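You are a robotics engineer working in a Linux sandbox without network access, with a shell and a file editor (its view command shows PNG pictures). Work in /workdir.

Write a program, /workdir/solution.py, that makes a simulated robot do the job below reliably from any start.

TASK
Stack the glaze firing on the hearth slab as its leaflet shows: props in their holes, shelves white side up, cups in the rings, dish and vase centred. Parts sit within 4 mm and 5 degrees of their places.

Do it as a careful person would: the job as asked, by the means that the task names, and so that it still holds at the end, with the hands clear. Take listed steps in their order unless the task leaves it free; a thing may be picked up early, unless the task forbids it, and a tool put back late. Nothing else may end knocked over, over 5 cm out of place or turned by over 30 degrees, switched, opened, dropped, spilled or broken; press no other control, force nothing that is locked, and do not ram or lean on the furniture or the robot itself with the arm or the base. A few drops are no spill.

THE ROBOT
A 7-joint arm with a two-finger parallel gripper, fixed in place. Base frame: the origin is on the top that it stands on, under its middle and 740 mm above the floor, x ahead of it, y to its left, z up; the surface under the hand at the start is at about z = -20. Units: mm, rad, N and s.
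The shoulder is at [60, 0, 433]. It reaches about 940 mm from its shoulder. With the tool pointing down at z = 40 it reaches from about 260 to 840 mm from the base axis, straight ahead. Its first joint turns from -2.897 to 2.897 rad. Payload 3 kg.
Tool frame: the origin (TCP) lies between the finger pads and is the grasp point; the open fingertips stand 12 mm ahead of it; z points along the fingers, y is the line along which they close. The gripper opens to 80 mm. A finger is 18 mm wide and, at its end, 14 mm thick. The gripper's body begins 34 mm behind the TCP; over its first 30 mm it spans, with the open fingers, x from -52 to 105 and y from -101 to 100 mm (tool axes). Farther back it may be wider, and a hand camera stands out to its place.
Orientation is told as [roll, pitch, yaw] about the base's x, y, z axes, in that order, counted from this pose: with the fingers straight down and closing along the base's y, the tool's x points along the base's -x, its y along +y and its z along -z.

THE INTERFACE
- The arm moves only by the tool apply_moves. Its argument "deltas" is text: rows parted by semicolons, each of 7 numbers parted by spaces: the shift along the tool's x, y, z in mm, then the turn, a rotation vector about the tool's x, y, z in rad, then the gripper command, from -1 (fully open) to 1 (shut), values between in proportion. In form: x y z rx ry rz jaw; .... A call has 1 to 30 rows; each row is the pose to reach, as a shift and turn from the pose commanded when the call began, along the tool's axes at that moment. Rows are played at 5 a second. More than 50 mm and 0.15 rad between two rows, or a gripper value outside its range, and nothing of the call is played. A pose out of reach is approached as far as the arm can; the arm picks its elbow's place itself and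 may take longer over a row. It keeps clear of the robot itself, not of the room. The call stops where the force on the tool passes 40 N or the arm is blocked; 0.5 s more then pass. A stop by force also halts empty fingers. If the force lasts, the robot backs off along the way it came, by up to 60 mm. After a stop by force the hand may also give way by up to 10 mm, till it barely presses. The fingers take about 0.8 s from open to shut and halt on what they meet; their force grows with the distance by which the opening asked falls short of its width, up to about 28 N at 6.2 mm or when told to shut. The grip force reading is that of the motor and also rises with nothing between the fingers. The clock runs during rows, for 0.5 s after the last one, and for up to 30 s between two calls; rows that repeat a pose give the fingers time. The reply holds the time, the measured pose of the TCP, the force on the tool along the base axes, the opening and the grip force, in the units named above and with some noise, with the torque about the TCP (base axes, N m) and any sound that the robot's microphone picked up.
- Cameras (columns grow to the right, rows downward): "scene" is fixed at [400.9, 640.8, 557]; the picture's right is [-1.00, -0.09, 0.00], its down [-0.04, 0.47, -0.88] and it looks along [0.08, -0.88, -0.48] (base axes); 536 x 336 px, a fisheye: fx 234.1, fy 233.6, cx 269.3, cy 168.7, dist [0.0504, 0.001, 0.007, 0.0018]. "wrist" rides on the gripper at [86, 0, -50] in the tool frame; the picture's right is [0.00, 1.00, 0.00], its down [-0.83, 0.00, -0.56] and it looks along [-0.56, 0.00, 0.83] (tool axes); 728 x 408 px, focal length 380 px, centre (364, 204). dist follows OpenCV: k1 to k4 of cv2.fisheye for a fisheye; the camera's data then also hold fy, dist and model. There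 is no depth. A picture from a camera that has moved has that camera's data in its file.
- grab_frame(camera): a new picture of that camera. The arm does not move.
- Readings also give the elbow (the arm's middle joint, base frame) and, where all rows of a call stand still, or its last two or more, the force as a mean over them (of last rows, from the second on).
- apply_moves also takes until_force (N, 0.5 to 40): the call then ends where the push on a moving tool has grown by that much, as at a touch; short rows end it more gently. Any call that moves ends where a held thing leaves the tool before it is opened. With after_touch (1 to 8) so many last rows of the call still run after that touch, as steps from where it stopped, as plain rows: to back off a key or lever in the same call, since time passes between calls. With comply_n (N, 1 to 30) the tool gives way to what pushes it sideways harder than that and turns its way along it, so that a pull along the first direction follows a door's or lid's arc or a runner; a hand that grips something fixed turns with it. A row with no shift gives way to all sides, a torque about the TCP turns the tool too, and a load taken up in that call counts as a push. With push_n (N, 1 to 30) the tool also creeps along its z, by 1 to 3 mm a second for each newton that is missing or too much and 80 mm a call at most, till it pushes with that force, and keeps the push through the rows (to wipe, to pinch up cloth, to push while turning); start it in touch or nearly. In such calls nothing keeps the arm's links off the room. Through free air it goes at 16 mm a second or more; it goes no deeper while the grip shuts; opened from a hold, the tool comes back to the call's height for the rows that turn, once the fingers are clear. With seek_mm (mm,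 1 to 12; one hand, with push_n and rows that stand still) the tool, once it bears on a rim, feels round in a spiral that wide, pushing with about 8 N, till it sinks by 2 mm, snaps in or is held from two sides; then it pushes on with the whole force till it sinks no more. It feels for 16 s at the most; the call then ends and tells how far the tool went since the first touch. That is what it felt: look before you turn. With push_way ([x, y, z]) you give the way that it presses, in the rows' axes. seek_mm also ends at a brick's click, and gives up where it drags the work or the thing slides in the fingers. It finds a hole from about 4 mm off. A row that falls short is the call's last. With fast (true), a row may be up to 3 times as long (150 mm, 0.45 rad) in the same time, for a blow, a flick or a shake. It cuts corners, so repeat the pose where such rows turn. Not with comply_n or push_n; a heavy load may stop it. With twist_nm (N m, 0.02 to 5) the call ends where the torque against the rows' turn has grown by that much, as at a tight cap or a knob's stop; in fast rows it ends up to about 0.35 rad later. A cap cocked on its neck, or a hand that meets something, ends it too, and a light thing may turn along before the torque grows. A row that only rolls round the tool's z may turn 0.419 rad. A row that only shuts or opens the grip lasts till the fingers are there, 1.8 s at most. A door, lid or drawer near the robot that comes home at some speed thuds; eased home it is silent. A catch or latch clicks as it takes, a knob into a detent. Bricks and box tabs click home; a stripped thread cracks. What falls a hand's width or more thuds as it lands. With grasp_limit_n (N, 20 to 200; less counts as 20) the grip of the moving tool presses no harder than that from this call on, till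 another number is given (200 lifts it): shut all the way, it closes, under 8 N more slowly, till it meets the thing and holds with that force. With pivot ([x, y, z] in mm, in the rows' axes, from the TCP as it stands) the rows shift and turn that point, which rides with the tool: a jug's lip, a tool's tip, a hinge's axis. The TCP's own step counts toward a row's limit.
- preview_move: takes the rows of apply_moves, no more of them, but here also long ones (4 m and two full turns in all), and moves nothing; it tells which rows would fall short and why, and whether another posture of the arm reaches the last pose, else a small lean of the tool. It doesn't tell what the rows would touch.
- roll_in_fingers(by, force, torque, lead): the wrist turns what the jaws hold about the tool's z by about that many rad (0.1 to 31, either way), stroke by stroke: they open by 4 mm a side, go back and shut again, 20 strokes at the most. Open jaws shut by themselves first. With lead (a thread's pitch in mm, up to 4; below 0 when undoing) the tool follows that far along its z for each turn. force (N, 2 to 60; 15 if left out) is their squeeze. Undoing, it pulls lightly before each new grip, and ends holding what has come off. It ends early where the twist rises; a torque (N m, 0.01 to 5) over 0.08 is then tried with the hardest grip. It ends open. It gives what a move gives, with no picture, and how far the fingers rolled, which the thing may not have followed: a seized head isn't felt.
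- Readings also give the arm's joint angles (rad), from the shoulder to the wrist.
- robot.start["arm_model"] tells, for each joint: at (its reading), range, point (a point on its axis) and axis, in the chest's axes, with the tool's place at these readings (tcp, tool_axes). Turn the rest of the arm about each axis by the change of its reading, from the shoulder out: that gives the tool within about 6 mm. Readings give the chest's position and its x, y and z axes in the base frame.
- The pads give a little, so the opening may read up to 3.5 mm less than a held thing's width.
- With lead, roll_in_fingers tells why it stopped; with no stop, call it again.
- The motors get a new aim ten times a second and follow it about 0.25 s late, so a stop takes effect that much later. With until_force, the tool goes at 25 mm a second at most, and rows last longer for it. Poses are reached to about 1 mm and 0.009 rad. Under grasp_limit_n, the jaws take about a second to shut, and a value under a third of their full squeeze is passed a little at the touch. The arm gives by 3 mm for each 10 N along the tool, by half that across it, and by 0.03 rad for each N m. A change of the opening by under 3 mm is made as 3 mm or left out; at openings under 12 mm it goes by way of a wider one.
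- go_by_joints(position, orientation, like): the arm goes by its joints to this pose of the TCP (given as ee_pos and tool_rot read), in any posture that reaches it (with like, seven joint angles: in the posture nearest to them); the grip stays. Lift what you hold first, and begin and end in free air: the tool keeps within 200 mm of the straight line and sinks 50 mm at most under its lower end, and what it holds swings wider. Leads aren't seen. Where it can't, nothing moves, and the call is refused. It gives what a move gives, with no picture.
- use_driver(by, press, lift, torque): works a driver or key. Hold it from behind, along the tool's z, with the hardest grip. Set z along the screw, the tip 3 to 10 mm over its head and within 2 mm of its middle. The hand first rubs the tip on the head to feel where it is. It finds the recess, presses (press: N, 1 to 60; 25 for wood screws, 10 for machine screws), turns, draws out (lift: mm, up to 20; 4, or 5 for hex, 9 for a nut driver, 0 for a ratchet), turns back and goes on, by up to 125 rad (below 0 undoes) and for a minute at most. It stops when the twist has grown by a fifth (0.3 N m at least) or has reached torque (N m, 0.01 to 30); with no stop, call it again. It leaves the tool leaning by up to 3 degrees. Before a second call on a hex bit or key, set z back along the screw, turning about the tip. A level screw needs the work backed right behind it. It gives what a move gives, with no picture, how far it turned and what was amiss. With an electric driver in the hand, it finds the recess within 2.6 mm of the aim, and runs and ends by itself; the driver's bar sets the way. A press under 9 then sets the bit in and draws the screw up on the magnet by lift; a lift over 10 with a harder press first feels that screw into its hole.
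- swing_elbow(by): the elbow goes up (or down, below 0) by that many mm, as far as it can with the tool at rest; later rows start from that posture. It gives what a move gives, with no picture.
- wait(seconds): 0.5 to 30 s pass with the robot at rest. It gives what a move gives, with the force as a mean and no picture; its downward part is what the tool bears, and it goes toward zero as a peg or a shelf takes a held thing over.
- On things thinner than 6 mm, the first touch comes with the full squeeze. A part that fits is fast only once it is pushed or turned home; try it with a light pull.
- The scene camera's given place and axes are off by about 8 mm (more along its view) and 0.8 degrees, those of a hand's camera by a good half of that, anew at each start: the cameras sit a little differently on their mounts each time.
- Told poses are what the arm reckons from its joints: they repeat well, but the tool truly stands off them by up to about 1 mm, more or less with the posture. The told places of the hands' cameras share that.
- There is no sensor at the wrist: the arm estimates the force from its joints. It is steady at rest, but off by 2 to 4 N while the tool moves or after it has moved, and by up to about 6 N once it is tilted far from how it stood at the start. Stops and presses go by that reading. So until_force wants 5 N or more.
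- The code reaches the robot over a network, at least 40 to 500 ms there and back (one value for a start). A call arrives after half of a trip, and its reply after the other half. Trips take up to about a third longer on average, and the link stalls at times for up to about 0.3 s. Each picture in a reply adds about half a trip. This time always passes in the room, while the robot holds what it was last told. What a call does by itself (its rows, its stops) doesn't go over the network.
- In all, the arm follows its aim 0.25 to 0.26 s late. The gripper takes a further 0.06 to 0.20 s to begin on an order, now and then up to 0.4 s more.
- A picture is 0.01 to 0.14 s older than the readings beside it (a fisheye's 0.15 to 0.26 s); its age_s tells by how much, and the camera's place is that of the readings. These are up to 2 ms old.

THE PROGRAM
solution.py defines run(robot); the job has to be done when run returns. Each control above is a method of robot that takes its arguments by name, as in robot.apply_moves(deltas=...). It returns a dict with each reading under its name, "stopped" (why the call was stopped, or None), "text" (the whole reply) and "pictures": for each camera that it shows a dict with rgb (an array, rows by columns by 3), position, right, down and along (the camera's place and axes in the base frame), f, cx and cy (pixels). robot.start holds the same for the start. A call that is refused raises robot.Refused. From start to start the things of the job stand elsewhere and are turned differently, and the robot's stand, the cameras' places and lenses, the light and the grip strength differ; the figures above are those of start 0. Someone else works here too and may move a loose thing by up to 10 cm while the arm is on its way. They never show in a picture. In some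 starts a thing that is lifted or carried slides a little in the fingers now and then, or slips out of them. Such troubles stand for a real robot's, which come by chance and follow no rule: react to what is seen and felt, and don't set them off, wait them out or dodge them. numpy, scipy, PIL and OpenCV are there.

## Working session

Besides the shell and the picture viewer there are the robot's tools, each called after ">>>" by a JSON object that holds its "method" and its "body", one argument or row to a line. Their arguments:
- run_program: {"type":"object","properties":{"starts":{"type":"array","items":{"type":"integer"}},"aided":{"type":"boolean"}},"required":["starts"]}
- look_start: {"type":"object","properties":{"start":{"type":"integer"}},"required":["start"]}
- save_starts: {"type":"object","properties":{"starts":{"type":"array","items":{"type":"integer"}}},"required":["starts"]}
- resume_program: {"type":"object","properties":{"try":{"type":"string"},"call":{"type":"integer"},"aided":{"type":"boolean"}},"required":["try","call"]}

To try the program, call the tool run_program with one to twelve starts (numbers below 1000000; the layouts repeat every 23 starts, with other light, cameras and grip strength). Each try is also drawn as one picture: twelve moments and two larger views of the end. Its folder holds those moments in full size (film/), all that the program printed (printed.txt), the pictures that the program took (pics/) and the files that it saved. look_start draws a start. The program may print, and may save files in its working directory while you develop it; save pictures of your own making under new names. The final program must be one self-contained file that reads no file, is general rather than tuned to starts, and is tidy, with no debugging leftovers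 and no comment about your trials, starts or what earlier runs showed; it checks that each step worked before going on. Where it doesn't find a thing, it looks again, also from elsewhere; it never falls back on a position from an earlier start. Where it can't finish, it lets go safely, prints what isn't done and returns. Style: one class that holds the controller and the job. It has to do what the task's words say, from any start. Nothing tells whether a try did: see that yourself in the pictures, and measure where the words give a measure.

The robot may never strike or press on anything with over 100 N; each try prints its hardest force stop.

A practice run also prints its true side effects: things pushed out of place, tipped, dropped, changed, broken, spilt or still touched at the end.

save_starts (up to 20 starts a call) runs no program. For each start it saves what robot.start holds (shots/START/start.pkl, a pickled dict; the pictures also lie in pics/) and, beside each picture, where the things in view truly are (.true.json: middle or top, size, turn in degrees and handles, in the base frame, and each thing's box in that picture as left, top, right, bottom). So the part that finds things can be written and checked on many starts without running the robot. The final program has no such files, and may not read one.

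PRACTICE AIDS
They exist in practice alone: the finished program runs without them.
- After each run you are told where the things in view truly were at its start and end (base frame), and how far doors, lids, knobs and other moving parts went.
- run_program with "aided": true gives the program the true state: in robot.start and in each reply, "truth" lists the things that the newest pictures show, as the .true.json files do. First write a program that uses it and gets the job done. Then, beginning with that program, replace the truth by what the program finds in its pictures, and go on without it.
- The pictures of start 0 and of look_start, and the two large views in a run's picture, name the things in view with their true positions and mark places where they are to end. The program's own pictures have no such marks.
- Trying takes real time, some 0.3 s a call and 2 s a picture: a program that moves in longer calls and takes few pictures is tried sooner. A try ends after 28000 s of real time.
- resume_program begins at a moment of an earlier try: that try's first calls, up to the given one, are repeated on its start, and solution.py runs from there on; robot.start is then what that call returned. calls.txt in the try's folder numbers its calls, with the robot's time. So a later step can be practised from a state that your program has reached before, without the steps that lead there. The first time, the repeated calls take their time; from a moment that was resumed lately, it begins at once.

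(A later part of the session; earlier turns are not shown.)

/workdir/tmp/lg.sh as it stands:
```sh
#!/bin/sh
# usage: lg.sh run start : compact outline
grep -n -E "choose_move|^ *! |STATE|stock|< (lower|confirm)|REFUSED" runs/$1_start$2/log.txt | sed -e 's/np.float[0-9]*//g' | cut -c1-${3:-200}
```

```bash
cd /workdir; tmp/lg.sh 023 96 170 | tail -50 | head -22; n=$(grep -n "is not where it was" runs/023_start96/log.txt | head -1 | cut -d: -f1); sed -n "$((n-16)),$((n+45))p" runs/023_start96/log.txt | cut -c1-190; grep -c . tmp/syn3.txt; grep "NO PLAN" tmp/syn3.txt
```

```text
626:    . choose_move move short[458.  434.9  18.5][0. 0. 1.] -> short[492.7 279.9 119.5][0. 0. 1.] cost 1.1 lean 10 2.3s
679:< confirm True
680:STATE 307 cpu 294
681:    . choose_move move short[669.6 404.3  18.5][0. 0. 1.] -> short[599.8 308.6 119.5][0. 0. 1.] cost 1.1 lean 0 4.0s
735:< confirm True
736:STATE 333 cpu 298
737:    . choose_move move short[562.  479.4  18.5][0. 0. 1.] -> short[521.5 387.  119.5][0. 0. 1.] cost 0.4 lean 0 1.0s
747: ! take Setback('the short prop is not where it was')
770:   stock slab slab[538.  325.1  17. ][0. 0. 1.] placed [('tall', '[-0.3  0.9  0. ]t0'), ('tall', '[ 0.8 -0.4  0. ]t0'), ('tall', '[ 0.5 -0.   0. ]t0'), ('cup', '[-0.4
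775:STATE 350 cpu 304
776:    . choose_move None 0.7s
799:   stock slab slab[538.  325.1  17. ][0. 0. 1.] placed [('tall', '[-0.3  0.9  0. ]t0'), ('tall', '[ 0.8 -0.4  0. ]t0'), ('tall', '[ 0.5 -0.   0. ]t0'), ('cup', '[-0.4
804:STATE 359 cpu 314
805:    . choose_move None 1.2s
828:   stock slab slab[538.  325.1  17. ][0. 0. 1.] placed [('tall', '[-0.3  0.9  0. ]t0'), ('tall', '[ 0.8 -0.4  0. ]t0'), ('tall', '[ 0.5 -0.   0. ]t0'), ('cup', '[-0.4
833:STATE 368 cpu 324
834:    . choose_move None 0.9s
857:   stock slab slab[538.  325.1  17. ][0. 0. 1.] placed [('tall', '[-0.3  0.9  0. ]t0'), ('tall', '[ 0.8 -0.4  0. ]t0'), ('tall', '[ 0.5 -0.   0. ]t0'), ('cup', '[-0.4
862:STATE 377 cpu 335
863:    . choose_move None 1.0s
886:   stock slab slab[538.  325.1  17. ][0. 0. 1.] placed [('tall', '[-0.3  0.9  0. ]t0'), ('tall', '[ 0.8 -0.4  0. ]t0'), ('tall', '[ 0.5 -0.   0. ]t0'), ('cup', '[-0.4
891:STATE 386 cpu 345
    . match slab [ 0.2 -0.2 -0. ] n28 s1.00 [ 4.3  3.  12. ]t0
    . match short [-0.2 -0.3 -0. ] n63 s0.91 [ 0.6  0.3 -0.5]t0
    . match shelf [-0.1 -1.2  0. ] n158 s0.95 [-0.1 -0.   0. ]t0
    . match short [ 0.1 -0.4 -0. ] n22 s0.91 [-0.1 -0.5 -0.5]t0
< confirm True
STATE 333 cpu 298
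    . choose_move move short[562.  479.4  18.5][0. 0. 1.] -> short[521.5 387.  119.5][0. 0. 1.] cost 0.4 lean 0 1.0s
> take move short[562.  479.4  18.5][0. 0. 1.] -> short[521.5 387.  119.5][0. 0. 1.] cost 0.4 lean 0
      #334 t564.9 moves1 [599.7 308.5 201. ] w40.0 F [-0.3 -1.3  0.3]   
      #335 t566.0 joints [600.2 322.4 193.9] w40.0 F [ 0.3 -2.2  1.5]  dq0.01 
      #336 t567.8 joints [584.6 479.  159.5] w40.0 F [-0.4 -1.   0.5]  dq0.01 
      #337 t569.1 joints [561.7 479.7 102.2] w40.0 F [ 0.8 -2.9  1.6]  dq0.01 
 > sighted_shift short[562.  479.4  18.5][0. 0. 1.]
      #338 t570.4 wait [561.9 479.5 102.2] w40.0 F [ 0.6 -2.9  1.4]   
      pic v75
    . match short [-0.   0.1  0. ] n75 s0.10 ?
 ! take Setback('the short prop is not where it was')
> rise
      #340 t576.2 moves6 [562.2 479.6 219.8] w40.0 F [-1.4 -0.8  0.5]   
> look_round [562.04 479.42  18.5 ] 320
      #341 t577.5 moves1 [562.2 479.5 219.7] w79.9 F [-1.5 -0.9  0.6]   
      #342 t579.6 joints [489.  507.9 240.4] w79.9 F [ 1.7 -1.7  2.7]  dq0.03 
      #343 t580.8 wait [489.5 507.5 239.4] w79.9 F [ 1.  -2.1  2.1]   
      pic v76
      #345 t586.6 joints [455.4 451.3 219.7] w79.9 F [ 0.  -1.8  2.1]  dq0.02 
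      #346 t587.8 wait [455.5 451.2 219.6] w79.9 F [ 0.1 -1.7  2. ]   
      pic v77
      #348 t591.3 joints [604.  434.  239.4] w79.9 F [ 0.2 -0.8 -0.3]  dq0.02 
      #349 t592.5 wait [603.9 434.7 239.2] w79.9 F [ 0.2 -0.8  0. ]   
      pic v78
< look_round [v76 v77 v78]
> search [v76 v77 v78]
    . match slab [-0.   0.2 -0. ] n54 s1.00 [ 4.   3.4 12. ]t0
    . match slab [ 0.   0.4 -0. ] n24 s1.00 [ 4.1  3.5 12. ]t0
    . match slab [-0.2  0.1 -0. ] n18 s1.00 [ 3.8  3.3 12. ]t0
    . match slab [ 0.1 -0.1 -0. ] n12 s1.00 [ 4.1  3.  12. ]t0
    . match shelf [ 0.1 -1.4  0.2] n301 s0.96 [ 0.1 -0.2  0.2]t0
    . match shelf [-0.4 -0.3  0.1] n131 s0.96 [-0.1  0.4  0.7]t80
    . match short [-0.4  0.6  0. ] n211 s0.01 ?
   stock slab slab[538.  325.1  17. ][0. 0. 1.] placed [('tall', '[-0.3  0.9  0. ]t0'), ('tall', '[ 0.8 -0.4  0. ]t0'), ('tall', '[ 0.5 -0.   0. ]t0'), ('cup', '[-0.4  0.1  0.5]t0'), ('cup',
      shelf[302.3 492.7  71.6][0.7  0.7  0.17] s0.90 True [0.3 0.7 0.6]t80
      dish[823.1  47.    7. ][0. 0. 1.] s0.95 True [ 1.1 -0.   0. ]t0
      vase[735.3 274.9  33. ][0. 0. 1.] s0.81 True [ 0.3 -0.1  0. ]t0
      short[620.7 417.8   5.6][-0.7   0.72 -0.  ] s0.84 True [ 0.7 -0.2 -0.4]t90
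STATE 350 cpu 304
    . choose_move None 0.7s
    . make_room None 6.1s
> rise
> look_round [620.72 417.83   5.62] 320
      #351 t605.4 joints [505.2 490.5 201.7] w79.9 F [ 0.9 -1.7  3. ]  dq0.02 
      #352 t606.6 wait [505.2 490.5 201.7] w79.9 F [ 0.9 -1.9  2.8]   
      pic v79
      #354 t610.2 joints [506.1 397.3 203.5] w79.9 F [ 0.5 -0.9  1.9]  dq0.01 
      #355 t611.4 wait [506.4 397.3 203.2] w79.9 F [ 0.2 -1.   1.9]   
      pic v80
      #357 t615.0 joints [652.8 366.6 226.5] w79.9 F [ 0.1 -0.9  0.4]  dq0.01 
      #358 t616.2 wait [652.6 366.7 226.5] w79.9 F [ 0.1 -0.9  0.3]   
      pic v81
< look_round [v79 v80 v81]
> search [v79 v80 v81]
    . match slab [ 0.1  0.  -0. ] n43 s1.00 [ 4.1  3.2 12. ]t0
    . match slab [ 0.1  0.  -0. ] n26 s1.00 [ 4.1  3.2 12. ]t0
89
207 [250. 610.] (t4) 69s NO PLAN short[-28, -109, 18]/0/D827/90
209 [200. 660.] (c5) (s14T) 98s NO PLAN dish[-8, -139, 7]/0/D883/90
```

View /workdir/runs/023_start96/film.png

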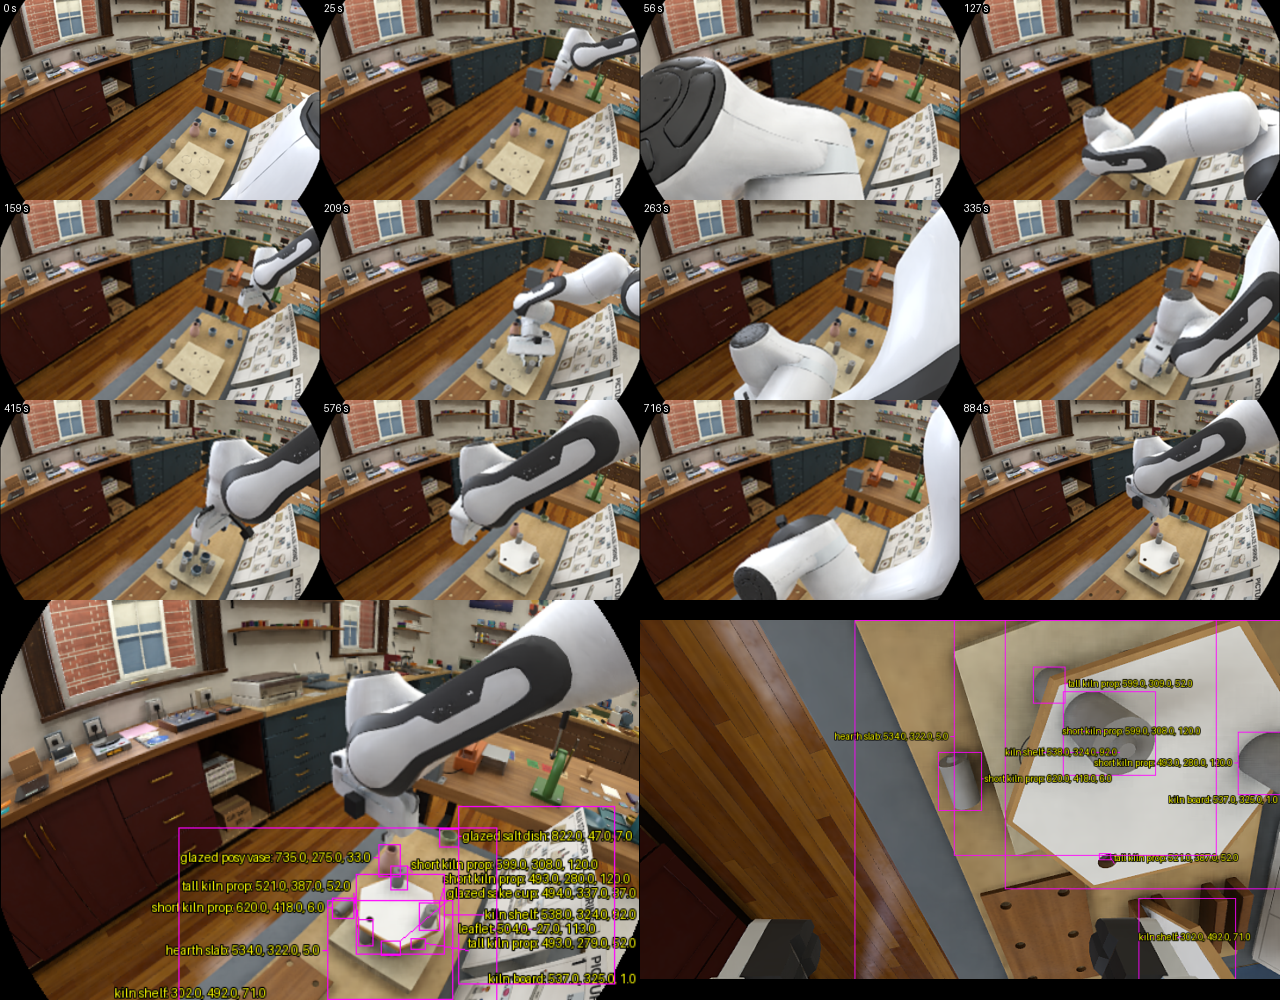

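```bash
cd /workdir; pgrep -af t63; ls; wc -l src/*; cat mk.sh; cat tmp/syn3.txt | tail -20
```

```text
mk.sh
pics
runs
shots
solution.py
src
src_v1
src_v2
src_v3
src_v4
start0
tmp
   22 src/p0_head.py
  301 src/p1_geom.py
  266 src/p2_vision.py
  338 src/p2b_find.py
  371 src/p3_plan.py
  537 src/p4_ctrl.py
    2 src/p5_run.py
 1837 total
#!/bin/sh
cd /workdir; cat src/p0_head.py src/p1_geom.py src/p2_vision.py src/p2b_find.py src/p3_plan.py src/p4_ctrl.py ${@:-src/p5_run.py} > solution.py; python3 -c "import solution"
222 [150. 610.] (t4) 43s
223 [200. 610.] (t10E) 44s
224 [150. 610.] (c4) 41s
225 [200. 560.] 56s
226 [250. 610.] (s11E) 46s
227 [150. 610.] (t4) 51s
228 [200. 560.] 37s
229 [200. 560.] s7 32s
230 [150. 610.] (c4) 39s
231 [150. 610.] 39s
232 [200. 560.] 44s
233 [200. 610.] 37s
234 [250. 610.] (c5) 28s
235 [200. 560.] (c4) 45s
236 [200. 560.] (s11E) 46s
237 [200. 560.] 40s
238 [200. 560.] 33s
239 [150. 610.] 46s
240 [ 50. 610.] 41s
241 [250. 610.] (t5) (c7) (s14T) 49s
```

```bash
cd /workdir; cat src/p3_plan.py
```

```text
# ---------------------------------------------------------------- grasps and ways

GRIP_DEPTHS = {"tall": (14, 22, 32), "short": (13, 20), "cup": (16, 10, 5, 25, 33), "dish": (6, 10), "vase": (7, 50)}
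SLACK, STAND_OFF = 13.0, 70.0


def gripping(point, along, closing, short_by=0.0):
    return body("tool", point - short_by * along, np.column_stack([np.cross(closing, along), closing, along]))


@functools.lru_cache(None)
def grips(kind):
    """The ways to hold a part, best first: the tool in the part's axes, the width held and a cost."""
    found = []
    if kind == "shelf":
        corners = SHELF_FLAT / 0.866 * heading(np.arange(30, 360, 60) * DEG)
        for angle, side in itertools.product(np.radians([128, 135, 143, 150, 158, 165, 172, 180]), (1, -1)):
            edge = SHELF_FLAT / np.cos((angle + 30 * DEG) % (60 * DEG) - 30 * DEG)
            tool = gripping((edge - 22) * heading(angle), -heading(angle), side * UP)
            rays = to_local(tool, corners) - CAMERA_AT
            corner_shows = (unit(rays[np.argmin(norm(rays))]) @ CAMERA_AXES[:, 2]) > np.cos(21 * DEG)
            found.append(Record(tool=tool, width=2 * SHELF_HALF, cost=2 * abs(angle - 160 * DEG) + 2.2 * ~corner_shows))
        return sorted(found, key=lambda grip: grip.cost)
    part = body(kind, np.zeros(3), np.eye(3))
    pad = np.array([(x, 0, z) for x in np.linspace(-9, 9, 7) for z in np.linspace(-9, 12, 15)])
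    for depth, lean, short_by, side in itertools.product(
            GRIP_DEPTHS[kind], np.radians(np.arange(0, 141, 10)), (0, 4, 7, 9), (1, -1)):
        if kind == "cup" and depth > HALF[kind] and lean < 95 * DEG:
            continue
        if short_by > 7 and (kind not in PROPS or abs(lean - 80 * DEG) > 25 * DEG):
            continue
        along = -np.array([np.sin(lean), 0, np.cos(lean)])
        tool = gripping((HALF[kind] - depth) * UP, along, np.array([0.0, side, 0]), short_by)
        x, _, z = to_world(tool, pad).T
        width = 2 * np.sqrt(np.max((radius_at(kind, z) ** 2 - x ** 2) * (z < HALF[kind])))
        ways = backed(tool, np.linspace(0, 40, 6)[:, None])
        if gap(ways.pos, ways.R, hand_balls(width + SLACK), [part]).min() > 3:
            spare = depth - short_by * np.cos(lean) - PEG * (kind in PROPS)
            cost = 0.8 * lean + 0.02 * short_by ** 2 * np.sin(lean) + 0.12 * max(8 - spare, 0) + 0.01 * short_by
            if spare > -1:
                found.append(Record(tool=tool, width=width, cost=cost + 3 * (short_by > 7)))
    if kind in PROPS:  # end to end, by the shoulders beside its pegs
        found.append(Record(tool=gripping(np.zeros(3), heading(0), UP, 19), width=2 * (HALF[kind] - PEG), cost=6.0))
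    return sorted(found, key=lambda grip: grip.cost)


def turned_copies(thing, both_ends=False, degrees=10):
    """The poses in which a part looks the same."""
    turns = rot(2, np.arange(0, 360, 120 if thing.kind == "shelf" else degrees) * DEG)
    if both_ends and thing.kind in PROPS:
        turns = np.concatenate([turns, rot(0, np.pi) @ turns])
    return body(thing.kind, np.tile(thing.pos, (len(turns), 1)), thing.R @ turns)


def tools_on(copies, grip):
    return body("tool", copies.pos + copies.R @ grip.tool.pos, copies.R @ grip.tool.R)


def tipped_shelves(goal, grip, tip):
    """A shelf's poses with its far hole on the peg and the held side raised, as the wide hand may need."""
    poses = []
    for R in turned_copies(goal).R:
        near = unit(R @ grip.tool.pos)
        pivot = min(to_world(goal, HOLES - SHELF_HALF * UP), key=lambda hole: hole @ near) - 13.5 * near
        tipping = turn(np.cross(near, UP) * tip)
        poses.append((pivot + tipping @ (goal.pos - pivot), tipping @ R))
    return body("shelf", *zip(*poses))


def way_out(part, obstacles):
    """The shift that lifts a part off its place, as nearly straight up as its neighbours allow."""
    if part.kind == "shelf":
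        normal = part.R[:, 2]
        return 70 * unit(UP - normal * normal[2]) if abs(normal[2]) < 0.7 else 45 * UP
    ways = np.vstack([UP] + [unit(UP + k * heading(np.arange(12) * 30 * DEG)) for k in (0.4, 1.0)])
    steps = np.array([10, 25, 40, 55])[:, None, None]
    gaps = gap(steps * ways, np.eye(3), np.pad(skin(part), ((0, 0), (0, 1))), obstacles)
    return 55 * ways[np.argmax(np.minimum(gaps / [[4], [8], [10], [10]], 1).min(0) + 1.2 * ways[:, 2])]


def crowding(tools, width, opening, lift, obstacles, least):
    """A cost for how near the hand comes to things as it backs off open or lifts shut; inf at a touch."""
    back = backed(tools, np.array([0, 15, 32, 50, STAND_OFF])[:, None, None])
    up = shifted(tools, np.array([0.3, 0.65, 1])[:, None, None] * lift)
    cost = 0
    for fixed, ample in ((True, 6.0), (False, 11.0)):
        things = [thing for thing in obstacles if (thing.kind == "block") == fixed]
        room = np.minimum(gap(back.pos, tools.R, hand_balls(opening), things).min(0),
                          gap(up.pos, tools.R, hand_balls(width), things).min(0))
        cost = cost + np.where(room < least, np.inf, 3 * (np.maximum(ample - room, 0) / (ample - 2)) ** 2)
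    return cost


def strain(q):
    """A cost for postures near a joint's end, at full stretch or with the elbow far aside."""
    room = np.minimum(q - JOINT_LOW, JOINT_HIGH - q)
    return ((np.maximum(0.3 - room, 0) ** 2).sum(-1) * 12 + 8 * np.maximum(0.95 - q[..., 3], 0) ** 2
            + 0.5 * q[..., 2] ** 2 + 3 * np.maximum(0.3 - q[..., 1], 0) * np.abs(q[..., 2]))


def ranked_postures(tool, near, obstacles):
    """The postures for a pose that keep the arm clear, and their costs, best first."""
    q = postures(tool)
    q = q[q[:, 3] > STRETCHED]
    if not len(q):
        return q, np.zeros(0)
    room = arm_gap(q, obstacles)
    cost = strain(q) + 0.2 * norm(q - near) + 2 * (np.maximum(30 - room, 0) / 24) ** 2
    order = [i for i in np.argsort(cost) if room[i] > 6]
    return q[order], cost[order]


def best_stand(copies, grip, opening, lift, near, obstacles, limit, extra=0.0, least=2.0):
    """The cheapest way for the hand to be at one of a part's poses, with its postures there."""
    tools = tools_on(copies, grip)
    flange = norm(tools.pos - WRIST[2] * tools.R[..., 2] - SHOULDER)
    costs = extra + 0.6 * tilt_of(-tools.R[..., 2]) ** 2 * (copies.kind != "shelf")
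    chosen = np.flatnonzero((tools.R[:, 2, 2] < 0.1) & (flange < 806) & (costs < limit))
    if len(chosen):
        chosen = chosen[gap(tools.pos[chosen], tools.R[chosen], hand_balls(opening), obstacles) >= least]
    if not len(chosen):
        return None
    tools = body("tool", tools.pos[chosen], tools.R[chosen])
    costs = costs[chosen] + crowding(tools, grip.width, opening, lift, obstacles, least)
    best = None
    for i in np.argsort(costs):
        if costs[i] >= limit:
            break
        tool = body("tool", tools.pos[i], tools.R[i])
        for q, cost in list(zip(*ranked_postures(tool, near, obstacles)))[:12:4]:
            if costs[i] + cost >= limit:
                break
            ends = [follow(q, backed(tool, STAND_OFF)), follow(q, shifted(tool, lift))]
            if all(end is not None for end in ends) and arm_gap(np.array(ends), obstacles).min() > 6:
                limit = costs[i] + cost
                best = Record(tool=tool, q=q, q_back=ends[0], q_up=ends[1], lift=lift, opening=opening,
                              cost=limit, part=body(copies.kind, copies.pos[chosen[i]], copies.R[chosen[i]]))
    return best


def plan_take(part, grip, lift, near, obstacles, limit=np.inf):
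    if part.kind == "shelf":
        return plan_put(part, grip, near, obstacles, limit)
    return best_stand(turned_copies(part, both_ends=True), grip, grip.width + SLACK, lift, near, obstacles, limit)


def boxed_in(part, near, obstacles, limit=13.0):
    """Whether no grip gets at a part with the usual room to spare."""
    lift = way_out(part, obstacles)
    return not any(plan_take(part, grip, lift, near, obstacles, limit - grip.cost) for grip in grips(part.kind))


def ways_to_take(part, near, obstacles, limit=13.0):
    """The grips that get at a round part and the hand's stands for them, best first; tight ones if no other does."""
    lift = way_out(part, obstacles)
    takes = [(grip, plan_take(part, grip, lift, near, obstacles, limit - grip.cost)) for grip in grips(part.kind)]
    if not any(take for _, take in takes):
        copies = turned_copies(part, both_ends=True, degrees=3)
        takes = [(grip, best_stand(copies, grip, grip.width + 6, lift, near, obstacles, limit, least=0.7))
                 for grip in grips(part.kind)]
    return sorted((entry for entry in takes if entry[1]), key=lambda entry: entry[0].cost + entry[1].cost)


def plan_put(goal, grip, near, obstacles, limit=np.inf):
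    if goal.kind != "shelf":
        return best_stand(turned_copies(goal), grip, grip.width + 10, 45 * UP, near, obstacles, limit)
    if goal.R[2, 2] < 0.99:
        obstacles = [thing for thing in obstacles if thing.kind != "block" or thing.name != "rack"]
        return best_stand(turned_copies(goal), grip, grip.width + SLACK, way_out(goal, []), near, obstacles, limit)
    best = None
    for tip in np.radians([0, 2, 4, 6, 7.5, 9, 11]):
        opening = grip.width + 8 + 4 * SHELF_FLAT * np.sin(tip)
        best = best_stand(tipped_shelves(goal, grip, tip), grip, opening, 35 * UP, near, obstacles,
                          best.cost if best else limit, 14 * tip) or best
    return best


def plan_move(part, goal, near, obstacles, limit=np.inf):
    """The cheapest grip with which a part can be both taken and set at a goal, or None."""
    lift, best = way_out(part, obstacles), None
    for grip in grips(part.kind):
        if grip.cost >= limit:
            break
        take = plan_take(part, grip, lift, near, obstacles, limit - grip.cost)
        put = take and plan_put(goal, grip, take.q, obstacles, limit - grip.cost - take.cost)
        if put:
            best = Record(part=part, goal=goal, grip=grip, take=take, put=put, cost=grip.cost + take.cost + put.cost)
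            limit = best.cost - 0.15
    return best


def resting_places(kind, board, obstacles):
    """A round part's poses at the roomiest spots on the board: those standing, and those lying."""
    xs, ys = np.arange(-360, 361, 15.0), np.arange(-110, 111, 15.0)
    spots = to_world(board, np.stack(np.broadcast_arrays(xs, ys[:, None], BOARD_Z), -1).reshape(-1, 3))
    room = np.min([distance(thing, spots + 8 * UP) for thing in obstacles
                   if thing.kind != "block" or thing.name not in ("table", "board")], 0)
    merit = np.where(room > HALF[kind] + 12, np.minimum(room, 90) - 0.2 * norm(spots - SHOULDER), -np.inf)
    yaws = np.arange(0, 360, 30) * DEG if kind != "dish" else []
    standing, lying = [], []
    while np.isfinite(merit.max()) and len(standing) < 6:
        spot = spots[merit.argmax()]
        merit[norm(spots - spot) < 80] = -np.inf
        standing.append(body(kind, spot + HALF[kind] * UP, np.eye(3)))
        lying += [body(kind, spot + PROFILES[kind][:, 0].max() * UP, frame_along(heading(yaw))) for yaw in yaws]
    return standing, lying


def onward_grips(kind, goals, near, obstacles):
    """The grips with which a part can be set at one of the goals, each with the cost of that."""
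    found = []
    for grip in grips(kind):
        cost = 8.0
        for goal in goals:
            put = plan_put(goal, grip, near, obstacles, cost)
            cost = put.cost if put else cost
        if cost < 8:
            found.append((grip, grip.cost + cost))
    return sorted(found, key=lambda entry: entry[1])


def plan_detour(part, goals, board, near, obstacles, limit=26.0):
    """A move to a place on the board from which a part can go on to one of the goals, if any are given.

    The part is stood up if that serves. If not it is laid down: a prop for the goals, a pot for being stood up.
    """
    takes, best = ways_to_take(part, near, obstacles), None
    if not takes:
        return None
    standing, lying = resting_places(part.kind, board, obstacles if goals else obstacles + [part])
    for poses, aims in (standing, goals), (lying, goals if part.kind in PROPS or not goals else standing[:3]):
        onwards = onward_grips(part.kind, aims, near, obstacles)
        for tried, pose in enumerate(poses):
            if best and best.cost < 6 + 0.2 * tried:
                return best
            if np.all(np.less(pose_error(part, pose), (25, 20 * DEG))):
                continue
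            onward = np.inf if goals else 0.0
            spare = limit - takes[0][0].cost - takes[0][1].cost
            for grip, cost in onwards:
                take = plan_take(pose, grip, 55 * UP, near, obstacles, min(onward, spare) - cost)
                onward = take.cost + cost if take else onward
            for grip, take in takes if poses is standing else takes[:10]:
                put = plan_put(pose, grip, take.q, obstacles, limit - onward - grip.cost - take.cost)
                if put:
                    limit = onward + grip.cost + take.cost + put.cost
                    best = Record(part=part, goal=pose, grip=grip, take=take, put=put, cost=limit)
        if best and part.kind not in PROPS:
            break
    return best


def in_the_way(goal, parts):
    """The loose parts that a part would meet as it comes down to a goal, or that a shelf there would bury."""
    if goal.kind == "shelf":
        return [part for part in parts if norm((part.pos - goal.pos)[:2]) < 105 and part.pos[2] > SLAB_Z]
    way = np.vstack([skin(goal), skin(goal) + 40 * UP])
    return [part for part in parts if distance(part, way).min() < 4]


def without(part, things):
    return [thing for thing in things if thing is not part]


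def choose_move(goals, parts, fixed, board, near):
    """The next move of a part to one of the goals, by way of the board if need be, or None.

    Lying parts go first, since they leave the hand the least choice.
    """
    kind, options = goals[0].kind, []
    suited = sorted((part for part in parts if part.kind == kind),
                    key=lambda part: (abs(part.R[2, 2]) > 0.95, norm(part.pos - goals[0].pos)))
    for part in suited:
        obstacles, move = fixed + without(part, parts), None
        free = [goal for goal in goals if not in_the_way(goal, without(part, parts))]
        if not free or boxed_in(part, near, obstacles):
            continue
        for goal in free:
            move = plan_move(part, goal, near, obstacles, move.cost - 0.3 if move else 12) or move
        if kind != "shelf" and (not move or move.cost > 7):
            move = plan_detour(part, free, board, near, obstacles, move.cost - 1.5 if move else 22) or move
        if move and move.take.cost < 2.5 and kind != "shelf":
            return move
        options += [move] if move else []
    return min(options, key=lambda move: move.take.cost + 0.5 * move.cost, default=None)


def make_room(goals, parts, fixed, board, near):
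    """A move to the open board, for when none leads to the goals.

    First come parts that block the goals, then those that only a tight grasp can get out from between fixed things,
    then the neighbours of those that are wanted, and last the parts that box each other in.
    """
    wanted = [part for part in parts if part.kind == goals[0].kind]
    shelves = [part for part in parts if part.kind == "shelf"]
    apart = [min([np.inf] + [distance(part, other.pos) for part in without(other, wanted)]) for other in parts]
    neighbours = [parts[i] for i in np.argsort(apart) if apart[i] < 120]
    for part in itertools.chain(
            (part for goal in goals for part in in_the_way(goal, parts)),
            (part for part in wanted if boxed_in(part, near, fixed + without(part, shelves))),
            (part for part in neighbours if not boxed_in(part, near, fixed + without(part, parts))),
            (part for part in wanted + neighbours if boxed_in(part, near, fixed + without(part, parts)))):
        move = part.kind != "shelf" and plan_detour(part, [], board, near, fixed + without(part, parts))
        if move:
            return move
    return None


def route(start, goal, cover, obstacles, ceiling):
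    """Postures that lead by straight joint motions to a goal, soon rising over the ceiling; or None."""
    ends = np.array([start, goal])
    end_tools = tool_at(ends)

    def rooms(q, tools):
        return np.array([gap(tools.pos, tools.R, cover, obstacles), arm_gap(q, obstacles),
                         gap(tools.pos, tools.R, cover, [ceiling])])

    def clear(a, b, ease):
        q = np.linspace(a, b, int(np.abs(a - b).max() / 0.035) + 3)
        tools = tool_at(q)
        way = np.minimum(norm(tools.pos[:, None] - end_tools.pos), 300 * norm(q[:, None] - ends) - 3)
        wanted = (end_rooms[:, None] - 2 + np.array([0.12, 0.05, 0.3])[:, None, None] * way * ease).min(2)
        return (rooms(q, tools) > np.minimum(wanted, np.array([[28], [16], [10]]) * ease)).all()

    end_rooms = rooms(ends, end_tools)
    end_rooms -= 0.2 * np.abs(end_rooms)
    if clear(start, goal, 1.0):
        return [goal]
    random = np.random.default_rng(0)
    detours = [([0.5], [k]) for k in range(1, 9)] + [([0.08, 0.92], ks) for ks in itertools.product(range(9), repeat=2)]
    detours.sort(key=lambda detour: np.mean(detour[1]) + 0.3 * len(detour[1]))
    for stray, (shares, lifts) in itertools.product((0, 0.1, 0.2, 0.35, 0.5), detours):
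        vias = start + np.outer(shares, goal - start) + random.normal(0, stray, (len(shares), 7))
        vias[:, 1] -= 0.07 * np.array(lifts)
        way = [start, *vias, goal]
        if within_limits(vias).all() and all(clear(a, b, 1 - 1.5 * stray) for a, b in zip(way, way[1:])):
            return way[1:]
    return None


def viewpoints(target, direction, reach, wide, near, cover, obstacles):
    """Postures from which the camera sees a target about as asked, best first.

    The camera is to look along a direction from so far off, with the picture's long side
    along the direction `wide` if one is given.
    """
    random, count = np.random.default_rng(1), 2500
    spread = random.uniform(0.2, 1, (count, 1))
    ray = unit(unit(np.array(direction, float)) + random.normal(0, 0.3, (count, 3)) * spread)
    far = reach * np.exp(random.normal(0, 0.2, (count, 1)) * spread)
    side = random.normal(size=(count, 3))
    if wide is not None:
        side = 0.4 * spread * side + np.outer(random.choice([-1, 1], count), wide)
    down = unit(np.cross(ray, side))
    aside = random.normal(0, 0.12, (count, 3)) * spread * [1, 1.5, 0]
    R = np.stack([np.cross(down, ray), down, ray], -1) @ turn(aside - [0.06, 0, 0]) @ CAMERA_AXES.T
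    pos = target - far * ray - R @ CAMERA_AT
    costs = (4 * norm(ray - unit(np.array(direction, float))) + 3 * np.abs(np.log(far[:, 0] / reach))
             + 2 * norm(aside) + 0.5 * (1 + R[:, 2, 2]))
    if wide is not None:
        costs += 2 * np.abs(down @ wide)
    costs[(norm(pos - WRIST[2] * R[..., 2] - SHOULDER) > 795) | (gap(pos, R, cover, obstacles) < 25)] = np.inf
    found = []
    for i in np.argsort(costs)[:np.isfinite(costs).sum()]:
        q, cost = ranked_postures(body("tool", pos[i], R[i]), near, obstacles)
        if len(q):
            found.append((costs[i] + 0.6 * cost[0] + 0.15 * norm(q[0] - near), q[0]))
        if len(found) >= 25:
            break
    return [q for _, q in sorted(found, key=lambda entry: entry[0])]
```

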